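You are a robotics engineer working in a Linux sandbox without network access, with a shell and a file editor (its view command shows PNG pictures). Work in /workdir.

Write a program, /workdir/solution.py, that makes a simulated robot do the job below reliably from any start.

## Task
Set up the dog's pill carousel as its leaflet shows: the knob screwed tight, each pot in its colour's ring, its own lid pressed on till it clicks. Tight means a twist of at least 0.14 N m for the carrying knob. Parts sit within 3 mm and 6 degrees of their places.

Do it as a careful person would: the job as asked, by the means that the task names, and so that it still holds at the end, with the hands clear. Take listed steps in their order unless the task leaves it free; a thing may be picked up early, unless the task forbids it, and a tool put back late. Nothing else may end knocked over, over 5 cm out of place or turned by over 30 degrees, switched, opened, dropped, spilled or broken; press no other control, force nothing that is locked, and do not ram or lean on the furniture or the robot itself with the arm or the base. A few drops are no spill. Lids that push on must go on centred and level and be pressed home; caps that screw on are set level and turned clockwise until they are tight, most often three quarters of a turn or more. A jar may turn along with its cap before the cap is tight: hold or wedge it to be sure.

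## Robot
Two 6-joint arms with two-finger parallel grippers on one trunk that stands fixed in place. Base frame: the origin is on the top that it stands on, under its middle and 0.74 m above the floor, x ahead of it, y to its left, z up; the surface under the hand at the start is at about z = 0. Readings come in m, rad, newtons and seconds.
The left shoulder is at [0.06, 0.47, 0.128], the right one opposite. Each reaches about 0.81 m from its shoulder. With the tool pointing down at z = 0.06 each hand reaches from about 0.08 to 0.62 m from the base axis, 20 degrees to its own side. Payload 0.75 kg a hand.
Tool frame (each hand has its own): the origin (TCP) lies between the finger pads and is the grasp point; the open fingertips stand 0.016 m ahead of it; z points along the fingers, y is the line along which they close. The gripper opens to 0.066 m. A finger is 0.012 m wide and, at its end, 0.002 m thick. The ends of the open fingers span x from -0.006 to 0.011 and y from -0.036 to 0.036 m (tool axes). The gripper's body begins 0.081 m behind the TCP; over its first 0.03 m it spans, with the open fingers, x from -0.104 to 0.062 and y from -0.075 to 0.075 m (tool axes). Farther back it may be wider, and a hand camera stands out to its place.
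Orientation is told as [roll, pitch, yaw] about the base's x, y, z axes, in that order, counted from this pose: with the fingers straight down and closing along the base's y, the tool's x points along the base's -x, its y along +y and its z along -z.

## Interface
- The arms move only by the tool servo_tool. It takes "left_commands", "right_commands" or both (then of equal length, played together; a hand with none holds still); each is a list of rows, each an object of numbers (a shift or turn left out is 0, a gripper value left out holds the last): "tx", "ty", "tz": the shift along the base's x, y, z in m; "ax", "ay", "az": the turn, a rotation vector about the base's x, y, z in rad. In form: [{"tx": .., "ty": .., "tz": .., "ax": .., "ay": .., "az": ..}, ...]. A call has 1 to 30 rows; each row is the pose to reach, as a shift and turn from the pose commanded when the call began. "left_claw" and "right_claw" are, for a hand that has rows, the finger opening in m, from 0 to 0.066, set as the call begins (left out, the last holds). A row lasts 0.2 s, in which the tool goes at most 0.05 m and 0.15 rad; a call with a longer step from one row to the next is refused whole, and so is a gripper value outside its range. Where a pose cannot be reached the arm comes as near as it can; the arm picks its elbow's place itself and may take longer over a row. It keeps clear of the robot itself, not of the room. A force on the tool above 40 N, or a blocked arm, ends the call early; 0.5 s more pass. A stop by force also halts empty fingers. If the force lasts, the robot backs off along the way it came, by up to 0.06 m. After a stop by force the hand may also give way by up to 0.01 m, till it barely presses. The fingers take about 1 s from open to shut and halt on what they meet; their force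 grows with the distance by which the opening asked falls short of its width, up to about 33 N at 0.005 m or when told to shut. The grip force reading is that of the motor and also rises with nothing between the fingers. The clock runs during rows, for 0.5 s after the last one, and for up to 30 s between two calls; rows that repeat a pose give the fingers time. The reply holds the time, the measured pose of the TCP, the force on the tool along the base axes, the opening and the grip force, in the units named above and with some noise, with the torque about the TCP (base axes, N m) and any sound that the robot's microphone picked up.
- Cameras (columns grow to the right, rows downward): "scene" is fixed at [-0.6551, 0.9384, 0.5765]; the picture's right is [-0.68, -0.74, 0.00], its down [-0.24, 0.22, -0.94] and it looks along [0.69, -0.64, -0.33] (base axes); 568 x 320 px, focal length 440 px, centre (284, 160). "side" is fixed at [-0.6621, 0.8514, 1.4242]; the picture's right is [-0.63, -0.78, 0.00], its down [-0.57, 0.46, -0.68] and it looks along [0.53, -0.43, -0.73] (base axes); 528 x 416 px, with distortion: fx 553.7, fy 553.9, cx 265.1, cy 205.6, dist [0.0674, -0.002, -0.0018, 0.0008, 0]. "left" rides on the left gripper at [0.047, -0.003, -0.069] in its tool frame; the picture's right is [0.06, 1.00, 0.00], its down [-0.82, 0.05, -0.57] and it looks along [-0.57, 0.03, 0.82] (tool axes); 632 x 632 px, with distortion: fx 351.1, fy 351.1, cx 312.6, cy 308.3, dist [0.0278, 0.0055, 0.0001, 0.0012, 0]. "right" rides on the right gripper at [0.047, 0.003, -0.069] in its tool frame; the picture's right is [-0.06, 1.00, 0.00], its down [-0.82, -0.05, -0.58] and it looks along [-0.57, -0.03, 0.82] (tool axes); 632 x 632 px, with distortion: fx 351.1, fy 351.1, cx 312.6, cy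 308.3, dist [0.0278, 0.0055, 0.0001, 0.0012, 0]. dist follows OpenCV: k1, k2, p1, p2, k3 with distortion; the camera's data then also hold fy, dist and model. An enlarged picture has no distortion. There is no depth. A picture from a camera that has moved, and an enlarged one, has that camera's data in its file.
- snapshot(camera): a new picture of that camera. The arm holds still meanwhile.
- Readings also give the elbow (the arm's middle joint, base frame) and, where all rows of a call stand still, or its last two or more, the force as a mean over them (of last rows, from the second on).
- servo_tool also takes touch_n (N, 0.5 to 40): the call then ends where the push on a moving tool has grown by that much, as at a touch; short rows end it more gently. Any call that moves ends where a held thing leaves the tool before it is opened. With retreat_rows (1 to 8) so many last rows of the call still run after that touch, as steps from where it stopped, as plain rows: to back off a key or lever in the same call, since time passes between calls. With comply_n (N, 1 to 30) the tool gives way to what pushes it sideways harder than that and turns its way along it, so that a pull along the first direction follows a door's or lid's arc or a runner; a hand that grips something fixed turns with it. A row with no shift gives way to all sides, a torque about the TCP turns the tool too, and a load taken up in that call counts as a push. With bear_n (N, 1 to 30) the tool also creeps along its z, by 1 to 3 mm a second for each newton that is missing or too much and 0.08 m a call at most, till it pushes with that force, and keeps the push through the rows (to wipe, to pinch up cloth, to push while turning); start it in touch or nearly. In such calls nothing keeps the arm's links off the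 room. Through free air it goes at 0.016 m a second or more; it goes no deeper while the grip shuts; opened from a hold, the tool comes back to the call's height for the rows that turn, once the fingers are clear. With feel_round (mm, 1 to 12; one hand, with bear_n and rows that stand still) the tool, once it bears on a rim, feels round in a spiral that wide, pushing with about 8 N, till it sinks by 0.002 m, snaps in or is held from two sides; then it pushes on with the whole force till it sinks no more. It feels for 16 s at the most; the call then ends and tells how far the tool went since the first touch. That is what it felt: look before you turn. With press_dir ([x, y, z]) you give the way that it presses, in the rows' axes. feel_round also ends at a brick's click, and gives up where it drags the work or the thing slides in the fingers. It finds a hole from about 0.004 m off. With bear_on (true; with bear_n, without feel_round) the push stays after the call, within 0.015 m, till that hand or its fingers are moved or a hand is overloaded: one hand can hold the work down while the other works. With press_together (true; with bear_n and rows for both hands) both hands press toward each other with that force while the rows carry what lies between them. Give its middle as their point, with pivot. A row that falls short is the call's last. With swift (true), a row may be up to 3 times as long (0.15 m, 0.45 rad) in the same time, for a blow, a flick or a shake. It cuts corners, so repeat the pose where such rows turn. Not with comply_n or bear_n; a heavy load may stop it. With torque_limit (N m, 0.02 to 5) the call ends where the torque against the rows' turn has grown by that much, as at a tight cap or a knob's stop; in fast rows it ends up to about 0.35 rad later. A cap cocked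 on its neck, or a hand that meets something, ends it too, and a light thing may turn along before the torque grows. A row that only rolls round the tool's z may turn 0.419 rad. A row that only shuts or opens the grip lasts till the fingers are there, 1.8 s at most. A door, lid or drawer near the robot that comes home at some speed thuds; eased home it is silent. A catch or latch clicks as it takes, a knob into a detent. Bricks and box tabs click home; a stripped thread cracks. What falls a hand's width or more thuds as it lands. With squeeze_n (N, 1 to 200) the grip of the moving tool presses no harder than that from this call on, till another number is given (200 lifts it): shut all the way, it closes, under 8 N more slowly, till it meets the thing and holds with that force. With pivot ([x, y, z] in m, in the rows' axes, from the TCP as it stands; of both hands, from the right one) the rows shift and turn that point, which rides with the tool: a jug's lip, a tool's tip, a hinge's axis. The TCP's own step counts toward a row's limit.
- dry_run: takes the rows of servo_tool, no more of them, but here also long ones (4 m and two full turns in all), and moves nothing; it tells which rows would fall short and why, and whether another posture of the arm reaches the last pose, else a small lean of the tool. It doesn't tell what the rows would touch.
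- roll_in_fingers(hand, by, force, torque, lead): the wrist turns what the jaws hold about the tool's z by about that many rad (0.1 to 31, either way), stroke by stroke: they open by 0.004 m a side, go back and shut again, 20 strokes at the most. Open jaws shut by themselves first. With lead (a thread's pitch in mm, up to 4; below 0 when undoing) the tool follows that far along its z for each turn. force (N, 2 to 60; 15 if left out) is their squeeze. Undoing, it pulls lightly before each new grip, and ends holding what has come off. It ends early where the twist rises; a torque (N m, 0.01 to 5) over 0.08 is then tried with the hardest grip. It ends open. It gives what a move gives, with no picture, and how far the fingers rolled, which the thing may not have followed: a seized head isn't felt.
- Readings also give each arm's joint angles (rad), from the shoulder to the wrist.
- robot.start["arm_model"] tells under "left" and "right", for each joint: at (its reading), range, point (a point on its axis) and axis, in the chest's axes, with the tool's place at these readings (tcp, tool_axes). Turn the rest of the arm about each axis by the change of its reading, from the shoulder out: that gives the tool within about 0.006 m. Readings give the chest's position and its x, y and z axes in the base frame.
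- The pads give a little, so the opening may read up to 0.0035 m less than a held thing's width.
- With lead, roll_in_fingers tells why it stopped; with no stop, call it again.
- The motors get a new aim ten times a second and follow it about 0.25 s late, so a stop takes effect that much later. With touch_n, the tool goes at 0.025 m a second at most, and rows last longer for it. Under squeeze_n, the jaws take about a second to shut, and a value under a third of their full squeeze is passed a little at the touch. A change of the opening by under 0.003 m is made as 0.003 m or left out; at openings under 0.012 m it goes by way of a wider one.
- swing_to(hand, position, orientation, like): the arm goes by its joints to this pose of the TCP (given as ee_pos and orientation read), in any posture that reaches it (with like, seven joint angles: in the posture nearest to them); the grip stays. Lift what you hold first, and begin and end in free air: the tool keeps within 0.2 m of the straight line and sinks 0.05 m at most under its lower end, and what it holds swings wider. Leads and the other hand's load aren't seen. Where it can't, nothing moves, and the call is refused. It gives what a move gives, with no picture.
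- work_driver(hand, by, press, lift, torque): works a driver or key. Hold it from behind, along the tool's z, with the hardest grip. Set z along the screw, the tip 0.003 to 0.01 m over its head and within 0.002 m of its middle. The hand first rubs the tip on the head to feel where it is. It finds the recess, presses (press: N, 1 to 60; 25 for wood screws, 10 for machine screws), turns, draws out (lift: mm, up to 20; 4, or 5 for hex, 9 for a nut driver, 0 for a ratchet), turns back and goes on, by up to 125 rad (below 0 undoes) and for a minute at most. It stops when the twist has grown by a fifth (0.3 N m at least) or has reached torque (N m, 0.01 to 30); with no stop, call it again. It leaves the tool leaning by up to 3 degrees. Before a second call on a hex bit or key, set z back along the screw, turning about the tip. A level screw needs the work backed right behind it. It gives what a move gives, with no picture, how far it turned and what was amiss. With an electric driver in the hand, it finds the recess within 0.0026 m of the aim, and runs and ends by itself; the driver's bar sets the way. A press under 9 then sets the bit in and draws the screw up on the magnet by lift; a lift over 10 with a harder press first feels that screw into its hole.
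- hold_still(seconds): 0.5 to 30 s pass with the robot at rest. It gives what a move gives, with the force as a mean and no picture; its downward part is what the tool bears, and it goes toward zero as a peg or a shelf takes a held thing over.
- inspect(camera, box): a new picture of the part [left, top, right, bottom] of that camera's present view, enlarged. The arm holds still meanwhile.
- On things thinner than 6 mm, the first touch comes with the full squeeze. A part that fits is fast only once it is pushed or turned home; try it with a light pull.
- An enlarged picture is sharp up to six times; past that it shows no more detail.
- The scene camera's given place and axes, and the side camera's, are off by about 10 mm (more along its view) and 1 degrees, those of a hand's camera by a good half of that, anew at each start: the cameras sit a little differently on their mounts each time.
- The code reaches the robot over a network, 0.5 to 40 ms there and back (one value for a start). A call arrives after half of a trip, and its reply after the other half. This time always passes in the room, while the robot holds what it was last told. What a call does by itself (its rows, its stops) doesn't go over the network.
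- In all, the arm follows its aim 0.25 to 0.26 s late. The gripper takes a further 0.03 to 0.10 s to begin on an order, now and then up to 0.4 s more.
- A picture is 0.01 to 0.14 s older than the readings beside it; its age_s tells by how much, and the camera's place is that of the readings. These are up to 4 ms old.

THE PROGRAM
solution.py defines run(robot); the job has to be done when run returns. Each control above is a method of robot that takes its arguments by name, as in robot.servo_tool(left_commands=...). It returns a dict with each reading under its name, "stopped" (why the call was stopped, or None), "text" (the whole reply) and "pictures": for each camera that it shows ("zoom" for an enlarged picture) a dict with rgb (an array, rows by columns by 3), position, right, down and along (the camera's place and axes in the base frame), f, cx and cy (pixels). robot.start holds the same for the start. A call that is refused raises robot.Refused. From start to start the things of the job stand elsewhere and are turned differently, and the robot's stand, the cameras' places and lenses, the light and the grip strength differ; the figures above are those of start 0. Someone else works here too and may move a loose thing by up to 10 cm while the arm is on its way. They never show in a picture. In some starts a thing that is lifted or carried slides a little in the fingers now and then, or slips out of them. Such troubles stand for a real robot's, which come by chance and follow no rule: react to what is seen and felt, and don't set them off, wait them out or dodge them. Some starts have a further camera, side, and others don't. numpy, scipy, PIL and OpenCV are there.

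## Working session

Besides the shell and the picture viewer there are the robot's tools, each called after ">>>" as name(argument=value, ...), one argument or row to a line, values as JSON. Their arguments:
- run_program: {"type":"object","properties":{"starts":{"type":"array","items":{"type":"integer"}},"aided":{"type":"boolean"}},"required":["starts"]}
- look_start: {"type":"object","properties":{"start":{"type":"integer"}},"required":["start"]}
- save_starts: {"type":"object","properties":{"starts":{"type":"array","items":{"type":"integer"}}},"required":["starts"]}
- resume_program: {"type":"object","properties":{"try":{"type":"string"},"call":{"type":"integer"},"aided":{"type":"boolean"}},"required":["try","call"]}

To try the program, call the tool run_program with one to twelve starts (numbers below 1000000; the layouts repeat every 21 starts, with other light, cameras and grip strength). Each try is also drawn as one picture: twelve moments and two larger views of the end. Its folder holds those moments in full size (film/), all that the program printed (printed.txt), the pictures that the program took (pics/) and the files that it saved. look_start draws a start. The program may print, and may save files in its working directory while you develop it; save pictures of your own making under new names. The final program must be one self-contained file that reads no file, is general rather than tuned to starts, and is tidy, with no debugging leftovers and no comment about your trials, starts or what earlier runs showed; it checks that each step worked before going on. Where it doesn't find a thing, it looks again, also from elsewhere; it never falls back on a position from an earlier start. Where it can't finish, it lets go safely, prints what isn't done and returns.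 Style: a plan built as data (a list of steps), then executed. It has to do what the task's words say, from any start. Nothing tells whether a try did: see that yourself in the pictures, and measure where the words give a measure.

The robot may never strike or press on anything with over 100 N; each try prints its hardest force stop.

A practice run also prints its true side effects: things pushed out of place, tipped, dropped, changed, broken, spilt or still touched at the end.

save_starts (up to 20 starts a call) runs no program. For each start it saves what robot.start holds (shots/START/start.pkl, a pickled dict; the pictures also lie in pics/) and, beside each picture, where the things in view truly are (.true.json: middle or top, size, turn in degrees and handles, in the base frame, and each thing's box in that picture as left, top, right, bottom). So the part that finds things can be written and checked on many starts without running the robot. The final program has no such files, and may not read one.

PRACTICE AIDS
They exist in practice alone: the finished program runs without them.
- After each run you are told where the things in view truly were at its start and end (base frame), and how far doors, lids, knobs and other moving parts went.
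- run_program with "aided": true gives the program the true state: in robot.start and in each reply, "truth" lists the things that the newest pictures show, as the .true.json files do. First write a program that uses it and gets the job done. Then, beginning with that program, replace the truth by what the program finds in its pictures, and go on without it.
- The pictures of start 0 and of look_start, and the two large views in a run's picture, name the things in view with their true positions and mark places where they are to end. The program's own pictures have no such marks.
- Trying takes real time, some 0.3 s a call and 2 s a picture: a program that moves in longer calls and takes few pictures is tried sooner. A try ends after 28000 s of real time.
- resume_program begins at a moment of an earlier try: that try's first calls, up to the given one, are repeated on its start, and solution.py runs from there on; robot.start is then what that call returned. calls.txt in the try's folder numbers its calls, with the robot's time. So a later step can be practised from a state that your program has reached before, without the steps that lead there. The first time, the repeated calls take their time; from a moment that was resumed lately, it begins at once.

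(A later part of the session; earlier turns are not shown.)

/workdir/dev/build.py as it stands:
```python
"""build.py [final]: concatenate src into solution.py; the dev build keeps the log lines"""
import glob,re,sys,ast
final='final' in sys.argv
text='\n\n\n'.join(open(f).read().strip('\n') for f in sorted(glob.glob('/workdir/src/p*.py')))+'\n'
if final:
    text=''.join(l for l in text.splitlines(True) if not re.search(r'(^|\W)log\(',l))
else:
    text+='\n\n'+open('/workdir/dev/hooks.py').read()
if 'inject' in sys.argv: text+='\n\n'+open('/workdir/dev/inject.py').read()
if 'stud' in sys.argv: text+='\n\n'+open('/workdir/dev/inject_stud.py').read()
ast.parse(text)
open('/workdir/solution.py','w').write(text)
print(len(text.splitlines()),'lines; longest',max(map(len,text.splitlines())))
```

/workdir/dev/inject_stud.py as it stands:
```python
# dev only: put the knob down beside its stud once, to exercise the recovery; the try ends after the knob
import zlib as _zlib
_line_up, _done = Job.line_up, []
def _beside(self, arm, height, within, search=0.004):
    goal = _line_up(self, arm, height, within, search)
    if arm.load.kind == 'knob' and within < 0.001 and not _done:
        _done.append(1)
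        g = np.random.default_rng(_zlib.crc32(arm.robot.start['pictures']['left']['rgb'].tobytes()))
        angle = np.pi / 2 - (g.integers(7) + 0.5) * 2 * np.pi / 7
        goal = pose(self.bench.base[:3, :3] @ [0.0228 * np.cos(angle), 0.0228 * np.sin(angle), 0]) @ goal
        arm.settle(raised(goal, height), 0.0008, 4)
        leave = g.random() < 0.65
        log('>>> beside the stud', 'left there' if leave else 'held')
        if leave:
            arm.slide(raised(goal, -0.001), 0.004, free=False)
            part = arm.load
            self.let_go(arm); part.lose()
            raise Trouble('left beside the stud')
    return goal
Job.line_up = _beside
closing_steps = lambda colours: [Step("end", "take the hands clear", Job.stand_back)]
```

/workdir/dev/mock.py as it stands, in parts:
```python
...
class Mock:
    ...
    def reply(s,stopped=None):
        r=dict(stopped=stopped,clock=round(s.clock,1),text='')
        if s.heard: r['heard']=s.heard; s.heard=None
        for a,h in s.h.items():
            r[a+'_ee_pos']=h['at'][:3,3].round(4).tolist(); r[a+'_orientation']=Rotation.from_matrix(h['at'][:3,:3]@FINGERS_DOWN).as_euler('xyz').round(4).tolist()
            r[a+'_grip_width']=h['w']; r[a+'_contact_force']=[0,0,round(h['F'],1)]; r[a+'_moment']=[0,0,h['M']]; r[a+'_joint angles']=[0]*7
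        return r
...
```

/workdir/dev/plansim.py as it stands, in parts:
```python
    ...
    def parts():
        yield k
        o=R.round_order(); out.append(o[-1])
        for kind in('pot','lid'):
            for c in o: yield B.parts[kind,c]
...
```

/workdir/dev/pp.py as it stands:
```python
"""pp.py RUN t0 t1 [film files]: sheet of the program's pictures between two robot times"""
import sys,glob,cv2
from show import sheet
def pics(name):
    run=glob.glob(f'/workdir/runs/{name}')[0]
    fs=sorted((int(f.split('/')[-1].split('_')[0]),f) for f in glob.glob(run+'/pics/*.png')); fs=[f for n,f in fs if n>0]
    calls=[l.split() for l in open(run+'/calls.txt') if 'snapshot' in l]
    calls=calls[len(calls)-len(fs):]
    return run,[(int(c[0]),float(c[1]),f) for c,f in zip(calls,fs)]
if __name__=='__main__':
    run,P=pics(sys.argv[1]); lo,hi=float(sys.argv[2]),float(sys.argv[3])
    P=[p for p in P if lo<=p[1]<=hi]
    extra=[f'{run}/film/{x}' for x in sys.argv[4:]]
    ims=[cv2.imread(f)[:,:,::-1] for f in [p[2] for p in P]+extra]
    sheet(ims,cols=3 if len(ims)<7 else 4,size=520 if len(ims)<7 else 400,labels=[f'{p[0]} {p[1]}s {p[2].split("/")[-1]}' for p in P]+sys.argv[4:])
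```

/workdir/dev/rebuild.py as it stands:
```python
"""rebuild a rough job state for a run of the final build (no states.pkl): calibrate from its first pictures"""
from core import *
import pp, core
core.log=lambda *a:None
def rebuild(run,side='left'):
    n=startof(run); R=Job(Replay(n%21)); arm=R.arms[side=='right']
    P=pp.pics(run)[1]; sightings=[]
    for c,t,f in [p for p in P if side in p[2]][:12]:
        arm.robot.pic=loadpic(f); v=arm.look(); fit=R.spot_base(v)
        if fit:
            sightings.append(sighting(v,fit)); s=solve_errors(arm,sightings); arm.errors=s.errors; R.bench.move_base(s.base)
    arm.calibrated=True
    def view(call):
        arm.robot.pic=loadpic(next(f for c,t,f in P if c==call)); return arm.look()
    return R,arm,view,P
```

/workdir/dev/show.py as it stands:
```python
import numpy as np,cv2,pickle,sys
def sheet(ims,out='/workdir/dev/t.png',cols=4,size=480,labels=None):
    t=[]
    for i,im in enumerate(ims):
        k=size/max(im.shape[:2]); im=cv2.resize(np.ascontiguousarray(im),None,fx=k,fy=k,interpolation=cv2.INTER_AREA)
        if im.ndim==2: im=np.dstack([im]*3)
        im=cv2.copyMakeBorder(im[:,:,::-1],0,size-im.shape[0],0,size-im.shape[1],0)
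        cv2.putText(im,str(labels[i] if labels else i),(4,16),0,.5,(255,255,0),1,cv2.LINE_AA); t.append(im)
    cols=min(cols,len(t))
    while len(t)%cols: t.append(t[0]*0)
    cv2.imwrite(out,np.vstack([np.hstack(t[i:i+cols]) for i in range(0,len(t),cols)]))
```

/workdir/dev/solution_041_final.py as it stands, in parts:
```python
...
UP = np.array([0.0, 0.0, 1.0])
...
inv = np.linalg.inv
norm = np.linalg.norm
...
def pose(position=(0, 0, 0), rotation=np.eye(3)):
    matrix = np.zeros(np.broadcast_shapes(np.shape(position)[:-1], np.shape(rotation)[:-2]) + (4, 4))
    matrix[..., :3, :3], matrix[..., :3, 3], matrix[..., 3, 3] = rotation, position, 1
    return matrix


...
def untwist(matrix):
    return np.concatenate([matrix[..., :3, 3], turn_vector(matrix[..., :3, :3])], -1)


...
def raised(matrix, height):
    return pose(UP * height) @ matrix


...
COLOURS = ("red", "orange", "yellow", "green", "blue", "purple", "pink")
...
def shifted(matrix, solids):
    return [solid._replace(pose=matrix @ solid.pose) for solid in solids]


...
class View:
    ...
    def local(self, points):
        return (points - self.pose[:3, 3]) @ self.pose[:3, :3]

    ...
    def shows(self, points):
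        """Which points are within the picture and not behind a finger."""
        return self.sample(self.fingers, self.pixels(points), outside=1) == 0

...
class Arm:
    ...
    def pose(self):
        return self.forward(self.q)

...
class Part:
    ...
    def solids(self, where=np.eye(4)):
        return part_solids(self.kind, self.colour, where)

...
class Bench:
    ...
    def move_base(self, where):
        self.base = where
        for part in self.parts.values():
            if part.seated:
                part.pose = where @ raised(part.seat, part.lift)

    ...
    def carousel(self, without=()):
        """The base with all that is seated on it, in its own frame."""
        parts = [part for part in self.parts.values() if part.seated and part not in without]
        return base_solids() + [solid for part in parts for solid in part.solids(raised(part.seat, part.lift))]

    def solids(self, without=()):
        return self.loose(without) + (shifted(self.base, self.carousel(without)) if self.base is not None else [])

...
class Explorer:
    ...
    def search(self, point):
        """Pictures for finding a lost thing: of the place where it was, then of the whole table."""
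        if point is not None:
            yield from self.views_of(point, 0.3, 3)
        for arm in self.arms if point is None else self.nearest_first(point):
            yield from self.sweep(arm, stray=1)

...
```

View /workdir/runs/041_start154/film.png

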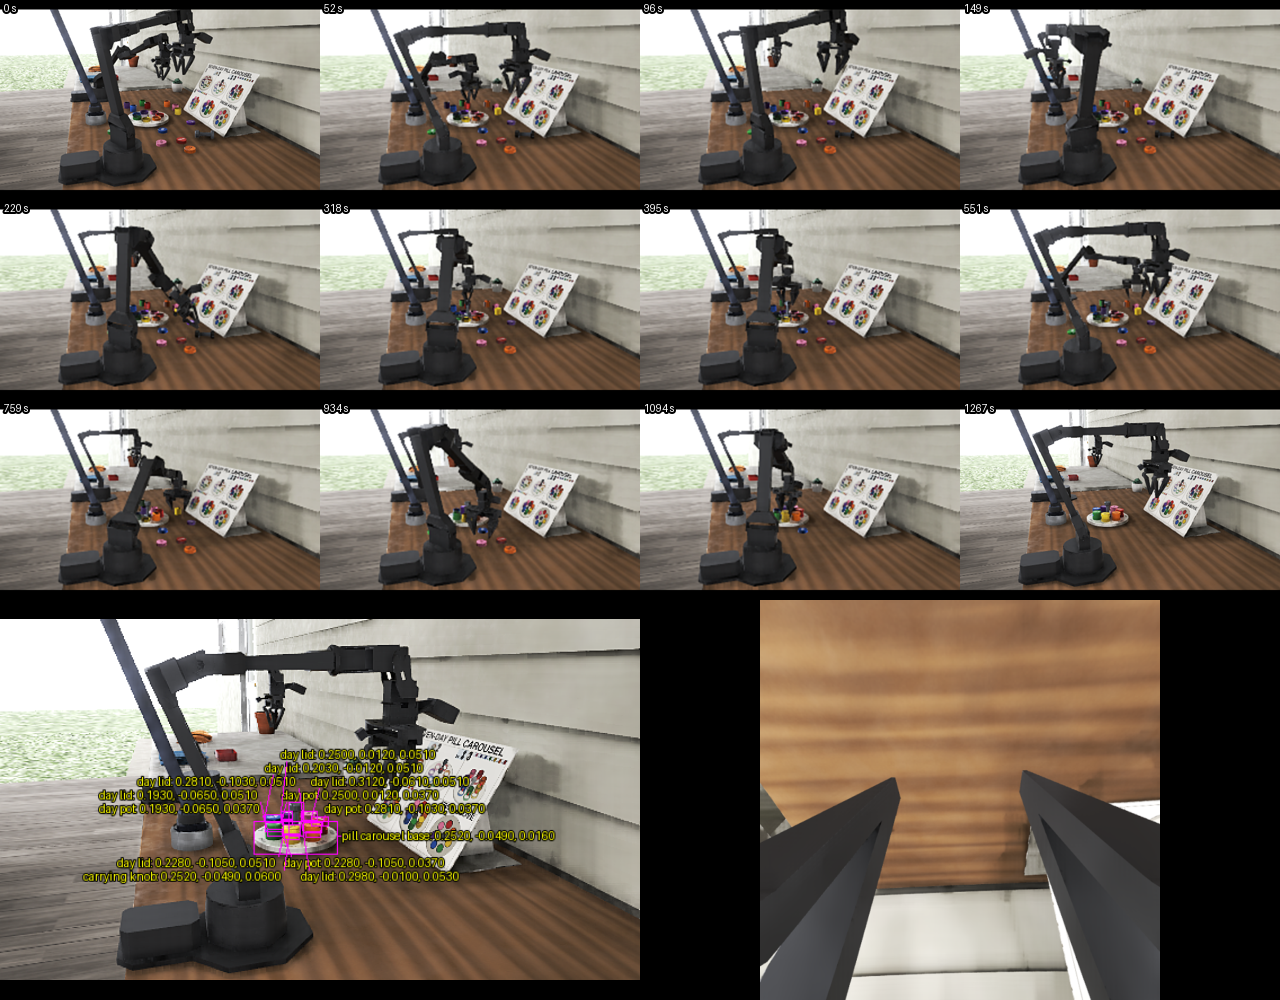

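```bash
cd /workdir && for s in 154 156; do echo "== $s"; awk '$2>770{ if($4=="snapshot"){printf "%s[%s@%s] ", (n?n"m ":""), $1, int($2); n=0} else if($4=="servo_tool") n++; else {printf "%s%s ", (n?n"m ":""), $4; n=0} } END{print ""}' runs/041_start$s/calls.txt | fold -w 200; done; tail -3 runs/041_start154/calls.txt
```

```text
== 154
1m [386@771] 1m [388@772] 1m [390@776] 1m [392@778] 9m [402@791] 2m [405@797] 2m [408@800] 2m [411@804] 1m [413@806] 1m [415@810] 1m [417@811] 8m [426@823] 2m [429@828] 2m [432@831] 2m [435@835] 1m [4
37@836] 1m [439@838] 1m [441@840] 12m [454@860] 3m [458@870] 3m [462@875] 2m [465@879] 1m [467@880] 2m [470@888] 1m [472@890] 7m [480@901] 2m [483@910] 9m [493@923] 3m [497@932] 2m [500@935] 2m [503@9
39] 1m [505@940] 2m [508@948] 1m [510@951] 7m [518@962] 3m [522@971] 2m [525@974] 2m [528@978] 1m [530@980] 1m [532@985] 1m [534@987] 7m [542@998] 1m [544@999] 11m [556@1016] 1m [558@1022] 2m [561@102
5] 4m [566@1033] 1m [568@1034] 1m [570@1038] 2m [573@1042] 7m [581@1052] 1m [583@1055] 10m [594@1070] 1m [596@1073] 2m [599@1076] 2m [602@1080] 1m [604@1081] 1m [606@1084] 2m [609@1087] 11m [621@1106]
 1m [623@1109] 9m [633@1123] 1m [635@1125] 2m [638@1128] 3m [642@1134] 1m [644@1135] 1m [646@1140] 1m [648@1142] 7m [656@1152] 1m [658@1154] 10m [669@1170] 1m [671@1173] 2m [674@1176] 4m [679@1184] 1m
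 [681@1185] 1m [683@1189] 1m [685@1191] 7m [693@1202] 2m [696@1211] 10m [707@1226] 1m [709@1229] 1m [711@1232] 2m [714@1245] 1m [716@1247] 1m [718@1250] 1m [720@1253] 2m [723@1262] 
== 156
1m [384@770] 2m [387@778] 2m [390@781] 3m [394@787] 1m [396@789] 1m [398@793] 7m [406@810] 2m [409@813] 4m [414@821] 1m [416@823] 1m [418@829] 1m [420@831] 9m [430@845] 2m [433@853] 2m [436@856] 2m [4
39@860] 1m [441@861] 2m [444@869] 1m [446@871] 7m swing_to 3m [458@893] 3m [462@903] 2m [465@907] 2m [468@910] 1m [470@912] 1m [472@914] 1m [474@916] 11m [486@934] 1m [488@936] 11m [500@953] 1m [502@9
56] 2m [505@959] 2m [508@963] 1m [510@964] 1m [512@968] 8m [521@986] 3m [525@991] 2m [528@994] 1m [530@996] 1m [532@998] 2m [535@1002] 7m [543@1013] 1m [545@1014] 12m [558@1033] 2m [561@1040] 2m [564@
1043] 2m [567@1047] 1m [569@1048] 1m [571@1052] 9m [581@1073] 3m [585@1078] 2m [588@1081] 1m [590@1083] 1m [592@1086] 1m [594@1088] 8m swing_to 3m [607@1108] 2m [610@1116] 2m [613@1119] 4m [618@1127] 
1m [620@1128] 1m [622@1133] 9m [632@1153] 3m [636@1158] 2m [639@1162] 1m [641@1163] 1m [643@1168] 1m [645@1170] 6m swing_to 3m [656@1188] 1m [658@1190] 11m [670@1207] 2m [673@1217] 2m [676@1220] 2m [6
79@1224] 1m [681@1226] 1m [683@1229] 4m [688@1238] 9m [698@1251] 3m [702@1265] 12m [715@1283] 4m [720@1297] 2m [723@1300] 2m [726@1304] 1m [728@1305] 1m [730@1308] 1m [732@1311] 7m [740@1322] 1m [742@
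1323] 9m [752@1337] 1m [754@1341] 2m [757@1344] 3m [761@1350] 1m [763@1351] 1m [765@1354] 1m [767@1356] 7m [775@1366] 1m [777@1367] 9m [787@1381] 1m [789@1384] 2m [792@1393] 1m [794@1396] 1m [796@1399
] 1m [798@1402] 3m [802@1416] 1m [804@1419] 
722 1262.8 s servo_tool
723 1262.8 s snapshot
724 1267.5 s servo_tool
```

```bash
cd /workdir && python - <<'EOF'
import re,glob,numpy as np,collections
before,after,check,ins=[],[],[],[]
for f in sorted(glob.glob('runs/0[23]*/out.txt')):
    step='';snapped=False;pressed=False
    for l in open(f):
        l=re.sub(r'  #\d+','',l)
        if l.startswith('STEP'): step=l; snapped=pressed=False
        if '  press ' in l: pressed=True
        if '!!' in l and ' snap' in l:
            snapped=True
        m=re.search(r'seat the (\w+) lid (\S+) (\d+) \[(.*?)\]',l)
        if m and float(m[2])>0.25:
            o=np.array(m[4].split(),float)
            if 'check the' in step: check.append((o[2],f,m[1]))
            elif snapped and not pressed: ins.append((o[2],f,m[1]))
            elif snapped: after.append((o[2],f,m[1]))
            else: before.append((o[2],f,m[1]))
for n,a in (('unclicked',before),('clicked by press',after),('clicked in insert',ins),('check',check)):
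    z=np.array([x[0] for x in a]); print(n,len(z),np.percentile(z,[0,1,5,25,50,75,95,99,100]).round(1))
print(sorted(ins)[::-1][:12]); print(sorted(check)[::-1][:12])
print(collections.Counter(m for f in glob.glob('runs/0[23]*/out.txt') for m in re.findall(r'!! \w+ [\d.]+ (.*?) (?:None|stopped|row)',open(f).read())))
EOF
```

```text
unclicked 412 [-13.1  -1.3  -0.8   1.4   1.7   1.9   2.    2.3  10.8]
clicked by press 515 [-2.5 -2.1 -1.9  0.3  0.5  0.7  1.   1.5  4.1]
clicked in insert 11 [0.3 0.3 0.4 0.5 0.7 0.8 0.8 0.8 0.8]
check 497 [-2.4 -2.2 -1.9  0.2  0.5  0.6  0.9  1.1  4.2]
[(np.float64(0.8), 'runs/036_start14/out.txt', 'red'), (np.float64(0.8), 'runs/035_start6/out.txt', 'pink'), (np.float64(0.8), 'runs/035_start14/out.txt', 'red'), (np.float64(0.8), 'runs/034_start124/out.txt', 'orange'), (np.float64(0.8), 'runs/034_start112/out.txt', 'red'), (np.float64(0.7), 'runs/029_start30/out.txt', 'orange'), (np.float64(0.6), 'runs/029_start34/out.txt', 'orange'), (np.float64(0.5), 'runs/035_start13/out.txt', 'orange'), (np.float64(0.5), 'runs/030_start50/out.txt', 'green'), (np.float64(0.4), 'runs/030_start52/out.txt', 'green'), (np.float64(0.3), 'runs/029_start30/out.txt', 'purple')]
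[(np.float64(4.2), 'runs/029_start31/out.txt', 'red'), (np.float64(1.3), 'runs/038_start3/out.txt', 'red'), (np.float64(1.3), 'runs/035_start16/out.txt', 'blue'), (np.float64(1.2), 'runs/034_start119/out.txt', 'red'), (np.float64(1.2), 'runs/030_start57/out.txt', 'red'), (np.float64(1.1), 'runs/035_start9/out.txt', 'yellow'), (np.float64(1.0), 'runs/036_start14/out.txt', 'pink'), (np.float64(1.0), 'runs/035_start13/out.txt', 'red'), (np.float64(1.0), 'runs/034_start122/out.txt', 'red'), (np.float64(1.0), 'runs/034_start119/out.txt', 'pink'), (np.float64(1.0), 'runs/029_start31/out.txt', 'pink'), (np.float64(0.9), 'runs/038_start7/out.txt', 'red')]
Counter({'snap': 523, 'None': 184, 'thud': 38})
```

```bash
cd /workdir/dev && cat > lidz.py <<'EOF'
"""lidz.py RUN side t0: the lids' measured heights in the late pictures of a final-build run"""
from rebuild import *
import sys
run,side,t0=sys.argv[1],sys.argv[2],float(sys.argv[3])
R,arm,view,P=rebuild(run,side); B=R.bench
arm.reply=dict(arm.reply); arm.reply[side+'_grip_width']=0.066
for p in B.parts.values():
    if p.kind!='lid': p.seated=True
B.move_base(B.base)
for c,t,f in P:
    if t<t0 or side not in f: continue
    v=view(c); out=[]
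    if v.local(B.base[:3,3])[2]>0.3 or not v.shows(B.base[None,:3,3]+UP*0.03).all(): continue
    fb=v.fit(B.carousel(),B.base,[0.003,0.003,0.001,0.004,0.004,0.03],0.008)
    for col in COLOURS:
        lid=B.parts['lid',col]; seat=fb.pose@lid.seat
        if norm((seat-v.tool)[:2,3])>0.03: continue
        fit=v.fit(lid.solids(),raised(seat,0.001),[0.001,0.001,0.002,0.03,0.03,1e-4],0.003,shifted(fb.pose,B.carousel()))
        out.append(f'{col} s={fit.support:.2f} {(untwist(inv(seat)@fit.pose)*1000).round(1)[:5]}')
    if out: print(c,t,'z',round(v.tool[2,3],3),'base',round(fb.support,2),*out)
EOF
(OMP_NUM_THREADS=1 python lidz.py 041_start154 right 770 > a.txt 2>&1 &) ; OMP_NUM_THREADS=1 python lidz.py 041_start156 right 860 > b.txt 2>&1; sleep 5; cat a.txt; echo; cat b.txt
```

```text
390 776.5 z 0.107 base 0.31 yellow s=0.00 [-0. -0.  1.  0.  0.]
392 778.7 z 0.076 base 0.37 yellow s=0.04 [ 0.1  0.4  1.5 -4.8  1.1]
402 791.0 z 0.094 base 0.6 yellow s=0.00 [-0. -0.  1. -0.  0.]
470 888.5 z 0.112 base 0.4 purple s=0.08 [ 0.   0.5 -0.2 -6.3  0.2]
472 890.5 z 0.085 base 0.38 purple s=0.13 [ 0.4  0.8 -0.1 -5.4 -1.4]
480 901.2 z 0.102 base 0.49 purple s=0.87 [  0.3  -0.5   1.4  -4.2 -22.4]
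508 948.8 z 0.114 base 0.33 pink s=0.08 [ 0.3 -1.3  3.5  1.1 -4.1]
510 951.0 z 0.084 base 0.35 pink s=0.13 [ 0.9 -0.7  1.2  2.   2.1]
518 962.4 z 0.099 base 0.38 pink s=0.96 [0.8 0.3 2.  1.4 3.1]
532 985.2 z 0.112 base 0.28 red s=0.04 [-0.2 -0.4  1.4  2.  -1.2]
534 987.2 z 0.085 base 0.26 red s=0.11 [ 0.  -0.5 -0.6  5.6 -2.1]
542 998.2 z 0.101 base 0.32 red s=0.85 [-0.   0.5  1.8  2.4  4.2]
544 999.5 z 0.118 base 0.31 red s=0.92 [ 0.   0.6  2.2 -1.9  6.2]
556 1016.0 z 0.116 base 0.39 red s=0.95 [ 0.4  0.2  1.   6.2 10.2]
570 1038.9 z 0.109 base 0.32 orange s=0.07 [-0.5 -0.1  0.2  2.  -2.4]
573 1042.8 z 0.084 base 0.29 orange s=0.10 [-0.4 -0.   0.  -3.  -1.4]
581 1052.8 z 0.105 base 0.33 orange s=0.65 [ 0.6 -0.2  1.4 -5.3 11.3]
583 1055.1 z 0.117 base 0.38 orange s=0.72 [ 0.6 -0.8  0.8 -8.   5.1]
594 1070.5 z 0.114 base 0.42 orange s=0.85 [ 0.6  0.2  0.8 -2.4 -2.9]
606 1084.0 z 0.108 base 0.28 yellow s=0.12 [-0.2  0.4  0.5 -6.6 -1.3]
609 1087.9 z 0.084 base 0.26 yellow s=0.17 [-0.8  0.4  1.8  5.9 -6.5]
621 1106.8 z 0.104 base 0.32 yellow s=0.94 [  0.6  -0.3   1.6 -15.5   6.3]
623 1109.0 z 0.12 base 0.35 yellow s=0.89 [  0.6  -0.3   1.6 -20.7  21.3]
633 1123.5 z 0.116 base 0.4 yellow s=0.91 [  0.4  -0.2   0.6 -11.2  16.4]
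646 1140.7 z 0.11 base 0.34 green s=0.07 [-0.   0.6  0.9 -4.2 -1. ]
648 1142.8 z 0.086 base 0.34 green s=0.18 [-0.1  1.5  2.1 -3.8 -5.5]
656 1152.6 z 0.104 base 0.38 green s=0.94 [ -0.1   0.1   2.1 -12.2  -2.7]
658 1154.8 z 0.118 base 0.36 green s=0.95 [ -0.1   0.    1.7 -15.1   5.6]
669 1170.3 z 0.115 base 0.35 green s=0.89 [  0.5  -0.2   0.6 -14.3   1.9]
683 1189.5 z 0.113 base 0.27 blue s=0.05 [-0.4  0.7  1.6 -0.8 -3.5]
685 1191.6 z 0.086 base 0.29 blue s=0.08 [ 0.6  0.6  0.4 -1.7  7. ]
693 1202.5 z 0.104 base 0.33 blue s=0.95 [-0.  -0.4  2.   1.1  3.4]
714 1245.0 z 0.12 base 0.25 red s=0.92 [0.8 0.2 1.1 1.8 3.3]
716 1247.7 z 0.118 base 0.29 orange s=0.79 [  0.5   0.1   0.6 -11.8   4.2]
718 1250.8 z 0.118 base 0.29 yellow s=0.91 [  0.4  -0.3   0.4 -24.6  20.3]
720 1253.9 z 0.121 base 0.32 green s=0.95 [  0.4  -0.2   0.5 -20.8   5.2]

472 914.7 z 0.108 base 0.41 purple s=0.15 [ 1.2  0.4  1.3 -2.2 11.8]
474 916.7 z 0.084 base 0.43 purple s=0.14 [ -0.4   1.   -0.1 -16.   -6.3]
486 934.6 z 0.109 base 0.5 purple s=0.88 [-0.1  0.3  1.5 22.1 42.6]
488 936.4 z 0.12 base 0.53 purple s=0.83 [ 0.   0.1  1.5 -1.  27.5]
500 953.5 z 0.124 base 0.56 purple s=0.87 [-0.1  0.5  0.3 -2.9 20.1]
683 1229.9 z 0.111 base 0.26 yellow s=0.03 [-0.2  0.7  1.  -0.5 -4.2]
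698 1251.2 z 0.111 base 0.33 yellow s=0.92 [  0.2   1.7  -0.6  13.  -27.1]
730 1308.7 z 0.114 base 0.28 green s=0.14 [ 0.3  1.2  2.  -5.3  3.8]
732 1311.0 z 0.085 base 0.26 green s=0.14 [-0.4 -0.   1.1 -1.7 -1.3]
740 1322.0 z 0.112 base 0.35 green s=0.75 [-0.3 -0.2  1.8  5.7 -0.3]
742 1323.8 z 0.119 base 0.31 green s=0.88 [ -0.8   0.7  -0.6  13.5 -37.3]
752 1337.5 z 0.12 base 0.34 green s=0.72 [ -0.6   0.3  -0.3   4.6 -29.6]
765 1354.0 z 0.109 base 0.28 blue s=0.08 [-0.   0.5 -0.1 -7.7 -0.5]
767 1356.0 z 0.086 base 0.28 blue s=0.10 [-0.   0.9  0.9 -8.2 -2.3]
775 1366.1 z 0.109 base 0.27 blue s=0.94 [-0.3  0.4 -0.6 12.2 -4.5]
777 1367.9 z 0.121 base 0.29 blue s=0.92 [-0.2 -0.5  0.8 29.1 23.3]
787 1381.8 z 0.123 base 0.31 blue s=0.87 [ 0.3  0.1  0.2 25.9 38.5]
789 1384.9 z 0.118 base 0.33 purple s=0.94 [-0.   0.5  0.1  6.6 25.5]
802 1416.7 z 0.12 base 0.27 green s=0.80 [-0.4 -0.1  0.7  6.4 -2. ]
804 1419.3 z 0.117 base 0.3 blue s=0.87 [ 0.3 -0.   0.6 17.9 32.7]
```

```bash
cd /workdir && cat dev/hooks.py && python dev/build.py
```

```text
import pickle as _pickle
_out, _jobs, _calls = [], [], [0]
def log(*a):
    if not _out: _out.append(open('out.txt','w')); np.set_printoptions(linewidth=200,suppress=True)
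    if isinstance(a[0],str) and a[0]=='  pic': print(f'  #{a[1]}',end='',file=_out[0])
    else: print(*a,file=_out[0],flush=True)
def _state(job):
    B=job.bench; key={id(p):k for k,p in B.parts.items()}
    arms=[dict({k:getattr(a,k) for k in 'mount shoulder lengths errors calibrated opening in_hand span command bias band way adrift'.split()},load=key.get(id(a.load)),reply={k:v for k,v in a.reply.items() if k not in('pictures','text','truth','arm_model')}) for a in job.arms]
    return dict(arms=arms,base=B.base,backdrop=B.backdrop,bare=B.bare,parts={k:dict(vars(p)) for k,p in B.parts.items()},shaken=job.shaken)
def _restore(job,s):
    B=job.bench; B.base,B.backdrop,B.bare,job.shaken=s['base'],s['backdrop'],s['bare'],s['shaken']
    for k,d in s['parts'].items(): vars(B.parts[k]).update(d)
    for a,d in zip(job.arms,s['arms']): vars(a).update(d); a.load=B.parts.get(d['load'])
def _dump(job,tag):
    if job is not None: _jobs[:]=[job]
    if _jobs and _calls[0]>=0:
        with open('states.pkl','ab') as f: _pickle.dump((_calls[0],tag,_state(_jobs[0])),f)
    return _calls[0]
class _Counted:
    def __init__(s,robot): s._r=robot; s.start=robot.start; s.Refused=robot.Refused
    def __getattr__(s,k):
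        def call(**kw):
            _calls[0]+=1
            return getattr(s._r,k)(**kw)
        return call
_run=run
def run(robot): _run(_Counted(robot))
1966 lines; longest 342
```

>>> run_program(
  starts=[154,156,157,161],
)

```text
start 154: the program ran to its end; ended at 1343 s after 761 calls; force stops 0; side effects: none; picture: runs/042_start154/film.png
truly, at the start (base frame, m): pill carousel base middle [0.253, -0.05, 0.016], turned -99.0 degrees; day pot middle [0.305, 0.16, 0.017], turned -10.0 degrees; day pot middle [0.427, 0.161, 0.017], turned -85.0 degrees; day pot middle [0.436, 0.002, 0.017], turned -126.0 degrees; day pot middle [0.289, 0.222, 0.017], turned -21.0 degrees; day pot middle [0.213, 0.126, 0.017], turned 130.0 degrees; day pot middle [0.189, 0.201, 0.017], turned -111.0 degrees; day pot middle [0.448, 0.074, 0.017], turned -23.0 degrees; day lid middle [0.318, -0.34, 0.006], turned -173.0 degrees; day lid middle [0.319, -0.426, 0.006], turned 44.0 degrees; day lid middle [0.091, -0.293, 0.006], turned 72.0 degrees; day lid middle [0.06, -0.165, 0.006], turned -101.0 degrees; day lid middle [0.279, -0.215, 0.006], turned 67.0 degrees; day lid middle [0.444, -0.155, 0.006], turned 113.0 degrees; day lid middle [0.233, -0.341, 0.006], turned 78.0 degrees; carrying knob middle [0.427, -0.331, 0.017], turned 151.0 degrees
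truly, at the end (base frame, m): pill carousel base middle [0.253, -0.051, 0.016], turned -100.0 degrees; day pot middle [0.313, -0.062, 0.037], turned 131.0 degrees; day pot middle [0.282, -0.104, 0.037], turned -5.0 degrees; day pot middle [0.229, -0.107, 0.037], turned -116.0 degrees; day pot middle [0.194, -0.068, 0.037], turned 30.0 degrees; day pot middle [0.204, -0.015, 0.037], turned 138.0 degrees; day pot middle [0.25, 0.011, 0.037], turned -131.0 degrees; day pot middle [0.299, -0.01, 0.037], turned 7.0 degrees; day lid middle [0.313, -0.062, 0.051], turned -52.0 degrees; day lid middle [0.282, -0.104, 0.051], turned 125.0 degrees; day lid middle [0.229, -0.107, 0.051], turned 33.0 degrees; day lid middle [0.194, -0.068, 0.051], turned 158.0 degrees; day lid middle [0.204, -0.015, 0.051], turned 3.0 degrees; day lid middle [0.25, 0.011, 0.051], turned -38.0 degrees; day lid middle [0.299, -0.01, 0.051], turned -121.0 degrees; carrying knob middle [0.253, -0.051, 0.06], turned -15.0 degrees
screw the knob tight: the knob has moved
The pill carousel is set up.

start 156: the program ran to its end; ended at 1409 s after 800 calls; force stops 0; side effects: none; picture: runs/042_start156/film.png
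truly, at the start (base frame, m): pill carousel base middle [0.363, 0.016, 0.016], turned -5.0 degrees; day pot middle [0.118, 0.216, 0.017], turned -159.0 degrees; day pot middle [0.227, -0.164, 0.017], turned -158.0 degrees; day pot middle [0.116, 0.29, 0.017], turned 122.0 degrees; day pot middle [0.489, 0.203, 0.017], turned -126.0 degrees; day pot middle [0.26, 0.188, 0.017], turned 81.0 degrees; day pot middle [0.329, 0.173, 0.017], turned -111.0 degrees; day pot middle [0.249, 0.421, 0.017], turned -166.0 degrees; day lid middle [0.4, -0.2, 0.006], turned 180.0 degrees; day lid middle [0.385, -0.358, 0.006], turned -106.0 degrees; day lid middle [0.298, -0.151, 0.006], turned -20.0 degrees; day lid middle [0.172, -0.265, 0.006], turned -60.0 degrees; day lid middle [0.24, -0.228, 0.006], turned -6.0 degrees; day lid middle [0.152, -0.072, 0.006], turned -51.0 degrees; day lid middle [0.321, -0.243, 0.006], turned 86.0 degrees; carrying knob middle [0.452, -0.295, 0.017], turned -80.0 degrees
truly, at the end (base frame, m): pill carousel base middle [0.363, 0.016, 0.016], turned -5.0 degrees; day pot middle [0.368, 0.077, 0.037], turned 179.0 degrees; day pot middle [0.414, 0.05, 0.037], turned 159.0 degrees; day pot middle [0.421, -0.002, 0.037], turned -16.0 degrees; day pot middle [0.385, -0.041, 0.037], turned -3.0 degrees; day pot middle [0.332, -0.036, 0.037], turned -133.0 degrees; day pot middle [0.303, 0.007, 0.037], turned -55.0 degrees; day pot middle [0.318, 0.058, 0.037], turned 150.0 degrees; day lid middle [0.368, 0.077, 0.051], turned -173.0 degrees; day lid middle [0.414, 0.05, 0.051], turned -130.0 degrees; day lid middle [0.421, -0.002, 0.051], turned 35.0 degrees; day lid middle [0.385, -0.041, 0.051], turned -35.0 degrees; day lid middle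 [0.332, -0.036, 0.051], turned 31.0 degrees; day lid middle [0.303, 0.007, 0.051], turned -94.0 degrees; day lid middle [0.318, 0.058, 0.051], turned 142.0 degrees; carrying knob middle [0.363, 0.016, 0.06], turned -12.0 degrees
The pill carousel is set up.

start 157: the program ran to its end; ended at 1220 s after 692 calls; force stops 0; side effects: none; picture: runs/042_start157/film.png
truly, at the start (base frame, m): pill carousel base middle [0.221, -0.055, 0.016], turned -104.0 degrees; day pot middle [0.09, 0.261, 0.017], turned 124.0 degrees; day pot middle [0.41, -0.025, 0.017], turned 94.0 degrees; day pot middle [0.437, 0.22, 0.017], turned -78.0 degrees; day pot middle [0.018, 0.126, 0.017], turned -9.0 degrees; day pot middle [0.407, -0.112, 0.017], turned 178.0 degrees; day pot middle [0.182, 0.17, 0.017], turned 103.0 degrees; day pot middle [0.253, 0.251, 0.017], turned -176.0 degrees; day lid middle [0.028, -0.318, 0.006], turned -161.0 degrees; day lid middle [0.312, -0.495, 0.006], turned 180.0 degrees; day lid middle [0.242, -0.273, 0.006], turned 93.0 degrees; day lid middle [0.02, -0.16, 0.006], turned 96.0 degrees; day lid middle [0.363, -0.256, 0.006], turned 145.0 degrees; day lid middle [0.14, -0.252, 0.006], turned -54.0 degrees; day lid middle [0.17, -0.349, 0.006], turned -167.0 degrees; carrying knob middle [0.443, -0.348, 0.017], turned -137.0 degrees
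truly, at the end (base frame, m): pill carousel base middle [0.22, -0.054, 0.016], turned -106.0 degrees; day pot middle [0.279, -0.071, 0.037], turned 10.0 degrees; day pot middle [0.244, -0.11, 0.037], turned 38.0 degrees; day pot middle [0.19, -0.107, 0.037], turned 167.0 degrees; day pot middle [0.159, -0.064, 0.037], turned 55.0 degrees; day pot middle [0.174, -0.013, 0.037], turned 12.0 degrees; day pot middle [0.223, 0.007, 0.037], turned 86.0 degrees; day pot middle [0.27, -0.018, 0.037], turned 77.0 degrees; day lid middle [0.279, -0.071, 0.051], turned -127.0 degrees; day lid middle [0.244, -0.11, 0.051], turned -86.0 degrees; day lid middle [0.19, -0.107, 0.051], turned 77.0 degrees; day lid middle [0.159, -0.064, 0.051], turned 10.0 degrees; day lid middle [0.174, -0.013, 0.051], turned 81.0 degrees; day lid middle [0.223, 0.007, 0.051], turned 170.0 degrees; day lid middle [0.27, -0.018, 0.051], turned -33.0 degrees; carrying knob middle [0.22, -0.054, 0.06], turned 60.0 degrees
The pill carousel is set up.

start 161: the program ran to its end; ended at 1354 s after 771 calls; force stops 0; side effects: none; picture: runs/042_start161/film.png
truly, at the start (base frame, m): pill carousel base middle [0.182, -0.095, 0.016], turned -98.0 degrees; day pot middle [0.186, 0.173, 0.017], turned -72.0 degrees; day pot middle [-0.103, 0.175, 0.017], turned 172.0 degrees; day pot middle [0.108, 0.194, 0.017], turned -157.0 degrees; day pot middle [0.444, 0.191, 0.017], turned -70.0 degrees; day pot middle [-0.094, 0.078, 0.017], turned 14.0 degrees; day pot middle [0.363, 0.216, 0.017], turned -89.0 degrees; day pot middle [0.1, 0.072, 0.017], turned -90.0 degrees; day lid middle [0.352, -0.115, 0.006], turned -138.0 degrees; day lid middle [0.21, -0.279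, 0.006], turned -91.0 degrees; day lid middle [0.038, -0.317, 0.006], turned -73.0 degrees; day lid middle [0.003, -0.169, 0.006], turned -110.0 degrees; day lid middle [0.317, -0.4, 0.006], turned -43.0 degrees; day lid middle [0.186, 0.076, 0.006], turned 130.0 degrees; day lid middle [0.229, -0.441, 0.006], turned -162.0 degrees; carrying knob middle [0.33, -0.316, 0.017], turned -148.0 degrees
truly, at the end (base frame, m): pill carousel base middle [0.183, -0.097, 0.016], turned -99.0 degrees; day pot middle [0.243, -0.106, 0.037], turned 30.0 degrees; day pot middle [0.213, -0.15, 0.037], turned -90.0 degrees; day pot middle [0.16, -0.154, 0.037], turned -143.0 degrees; day pot middle [0.125, -0.115, 0.037], turned 103.0 degrees; day pot middle [0.133, -0.063, 0.037], turned -123.0 degrees; day pot middle [0.178, -0.035, 0.037], turned -158.0 degrees; day pot middle [0.227, -0.055, 0.037], turned -163.0 degrees; day lid middle [0.243, -0.106, 0.051], turned -75.0 degrees; day lid middle [0.213, -0.15, 0.051], turned -48.0 degrees; day lid middle [0.16, -0.154, 0.051], turned -128.0 degrees; day lid middle [0.125, -0.115, 0.051], turned 174.0 degrees; day lid middle [0.133, -0.063, 0.051], turned -71.0 degrees; day lid middle [0.178, -0.035, 0.051], turned 142.0 degrees; day lid middle [0.227, -0.055, 0.051], turned 169.0 degrees; carrying knob middle [0.183, -0.097, 0.06], turned 106.0 degrees
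The pill carousel is set up.
```

```bash
cd /workdir && sed -n 503,520p runs/041_start154/calls.txt; echo; sed -n 524,560p runs/041_start156/calls.txt | tr '\n' ';'; echo; grep -E "STEP press the pink" -A32 runs/042_start154/out.txt | cut -c1-170
cat > solution.py <<'EOF'
def run(robot):
    print({k: v for k, v in robot.start.items() if k in ("clock", "heard", "stopped") or k.startswith("right_") and "joint" not in k and "elbow" not in k})
EOF
```

```text
503 939.4 s snapshot
504 940.8 s servo_tool
505 940.8 s snapshot
506 947.4 s servo_tool
507 948.8 s servo_tool
508 948.8 s snapshot
509 951.0 s servo_tool
510 951.0 s snapshot
511 952.9 s servo_tool
512 954.2 s servo_tool
513 955.4 s servo_tool
514 956.6 s servo_tool
515 957.5 s servo_tool
516 960.3 s servo_tool
517 962.4 s servo_tool
518 962.4 s snapshot
519 964.3 s servo_tool
520 970.9 s servo_tool

524 991.3 s servo_tool;525 991.4 s snapshot;526 993.1 s servo_tool;527 994.9 s servo_tool;528 994.9 s snapshot;529 996.2 s servo_tool;530 996.3 s snapshot;531 998.5 s servo_tool;532 998.5 s snapshot;533 1000.5 s servo_tool;534 1002.4 s servo_tool;535 1002.4 s snapshot;536 1004.3 s servo_tool;537 1006.2 s servo_tool;538 1007.5 s servo_tool;539 1008.7 s servo_tool;540 1009.6 s servo_tool;541 1011.1 s servo_tool;542 1013.2 s servo_tool;543 1013.2 s snapshot;544 1014.9 s servo_tool;545 1014.9 s snapshot;546 1017.1 s servo_tool;547 1019.2 s servo_tool;548 1020.9 s servo_tool;549 1022.8 s servo_tool;550 1024.1 s servo_tool;551 1025.2 s servo_tool;552 1026.3 s servo_tool;553 1027.5 s servo_tool;554 1028.6 s servo_tool;555 1029.5 s servo_tool;556 1031.2 s servo_tool;557 1033.3 s servo_tool;558 1033.3 s snapshot;559 1037.7 s servo_tool;560 1040.6 s servo_tool;
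STEP press the pink lid on 507
  ideal left 0.58
the pink lid direct right 0.64 lean 0.0 at [ 0.235 -0.341  0.006] to [ 0.3   -0.011  0.063] q [[0.64, 0.04, 2.33, -0.0, 0.77, -0.06], [1.09, 0.84, 0.97, 0.0, 1.34, -2.4]]
  #511  refit 0.98 134 [-0.2 -0.7  0.1  0.4  0.7  0. ]
    settle [-1.   0.4 -0. ] 1.1
  #514  refit 0.93 178 [-0.1 -0.2  0.2  1.8 -0.2 -0. ]
    settle [-1.  -0.9  0.3] 1.3
    settle [ 1.1  0.5 -0.5] 1.3
    settle [1.6 0.6 1.1] 1.8
    settle [-0.6 -1.3  0.9] 1.6
    settle [-0.1  0.2 -0.2] 0.3
  at grip [-0.   0.3  0.2 -0.3 -3.7  3. ] 0.066
  #521  refit 0.94 126 [ 0.8 -0.5 -0.  -0.2 -0.7 -0. ]
  #523  held 0.96 0.98 126 [ 0.1  0.  -0.1 -1.1 -7.9 -0. ] 0.0411
  #526  held 0.89 0.89 90 [ 0.  -0.   0.1 -1.3 -4.  -0. ] 0.0411
  base 0.61 616 [0.2 0.  0.2 2.8 4.1 0.7]
    settle [-0.8  0.3  0.6] 1.0
  over [-0.8  0.3 21.6]
  #528  held 0.89 0.87 79 [-0.  -0.1  0.2 -1.1  4.6 -0. ] 0.0411
  base 0.55 717 [-0.  -0.3  0.1 -0.  -1.1  0.5]
    settle [-0.9 -0.6  0.5] 1.0
    settle [-0.6  0.1  0.8] 0.7
  over [-0.6  0.1 12.8]
  enter [-1.1  0.1  3.3] [0.0, 0.2, 2.1]
  rest [-0.5  0.8  1.2] [-1.4, -3.6, 7.9]
  before [300.5 -10.9  63.7]
  let go [300.5 -11.   63.9] [-0.7  0.4 -0.  -2.  -4.  -0.1] 0.05
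  lifted [ -1.6   2.1   8.4 -13.9 -14.1  -0. ]
  #537  base 0.5 855 [ 0.1  0.4  0.1 -0.   1.  -0. ]
  seat the pink lid 0.7 94 [ 0.6  0.2  2.1 -2.8 -1.5 -0. ] True
  #541  base 0.53 832 [-0.4 -0.1 -0.3 -2.9 -3.9 -2.8]
    settle [1.6 1.1 2.3] 2.3
    settle [-0.6 -0.3 -1.1] 0.9
```

```bash
cd /workdir/dev && python - <<'EOF'
import pp,cv2
from show import sheet
ims=[];L=[]
for run,calls in (('041_start154',(493,508,510,518)),('041_start156',(500,512,530,532,535,543))):
    P=pp.pics(run)[1]
    for c in calls:
        f=next(f for n,t,f in P if n==c); ims.append(cv2.imread(f)[:,:,::-1]); L.append(f'{run[-3:]} call {c}')
sheet(ims,cols=4,size=400,labels=L)
EOF
```

```text
(no output)
```

View /workdir/dev/t.png

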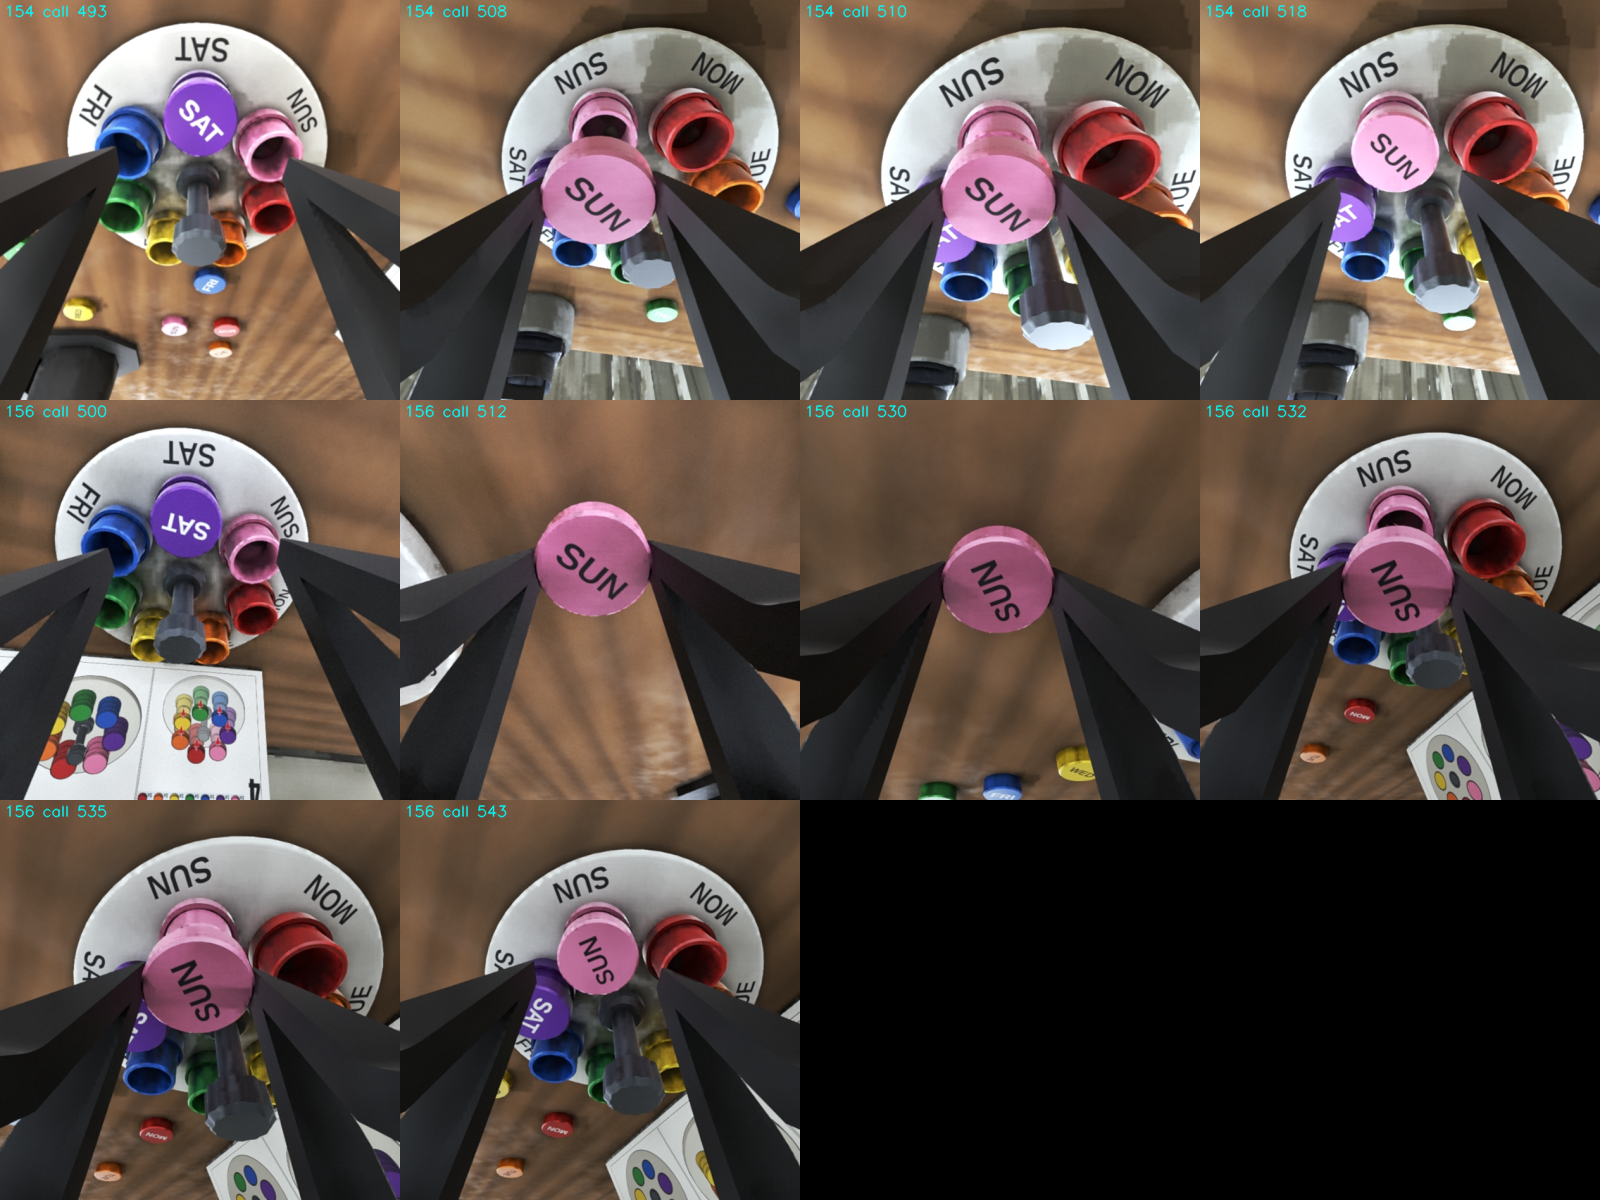

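>>> resume_program(
  try="041_start154",
  call=513,
)

```text
start 154: the program ran to its end; ended at 955 s after 0 calls; force stops 0; side effects: pill lid pink is still touched; picture: runs/043_start154/film.png
truly, at the start (base frame, m): pill carousel base middle [0.253, -0.05, 0.016], turned -99.0 degrees; day pot middle [0.305, 0.16, 0.017], turned -10.0 degrees; day pot middle [0.427, 0.161, 0.017], turned -85.0 degrees; day pot middle [0.436, 0.002, 0.017], turned -126.0 degrees; day pot middle [0.289, 0.222, 0.017], turned -21.0 degrees; day pot middle [0.213, 0.126, 0.017], turned 130.0 degrees; day pot middle [0.189, 0.201, 0.017], turned -111.0 degrees; day pot middle [0.448, 0.074, 0.017], turned -23.0 degrees; day lid middle [0.318, -0.34, 0.006], turned -173.0 degrees; day lid middle [0.319, -0.426, 0.006], turned 44.0 degrees; day lid middle [0.091, -0.293, 0.006], turned 72.0 degrees; day lid middle [0.06, -0.165, 0.006], turned -101.0 degrees; day lid middle [0.279, -0.215, 0.006], turned 67.0 degrees; day lid middle [0.444, -0.155, 0.006], turned 113.0 degrees; day lid middle [0.233, -0.341, 0.006], turned 78.0 degrees; carrying knob middle [0.427, -0.331, 0.017], turned 151.0 degrees
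truly, at the end (base frame, m): pill carousel base middle [0.252, -0.049, 0.016], turned -101.0 degrees; day pot middle [0.312, -0.06, 0.037], turned 131.0 degrees; day pot middle [0.281, -0.103, 0.037], turned -5.0 degrees; day pot middle [0.228, -0.105, 0.037], turned -116.0 degrees; day pot middle [0.193, -0.065, 0.037], turned 29.0 degrees; day pot middle [0.203, -0.013, 0.037], turned 139.0 degrees; day pot middle [0.25, 0.012, 0.037], turned -128.0 degrees; day pot middle [0.298, -0.01, 0.037], turned -63.0 degrees; day lid middle [0.318, -0.34, 0.006], turned -173.0 degrees; day lid middle [0.319, -0.426, 0.006], turned 44.0 degrees; day lid middle [0.091, -0.293, 0.006], turned 72.0 degrees; day lid middle [0.06, -0.165, 0.006], turned -101.0 degrees; day lid middle [0.279, -0.215, 0.006], turned 67.0 degrees; day lid middle [0.25, 0.012, 0.051], turned -42.0 degrees; day lid middle [0.298, -0.01, 0.052], turned -122.0 degrees; carrying knob middle [0.252, -0.049, 0.06], turned 24.0 degrees
{'stopped': None, 'clock': 955.4, 'right_ee_pos': [0.2981, -0.0116, 0.064], 'right_orientation': [0.004, 0.011, -2.786], 'right_contact_force': [-0.8, -0.6, 5.3], 'right_moment': [0.03, -0.06, -0.04], 'right_grip_width': 0.0411, 'right_gripper_force': 33.4}
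```

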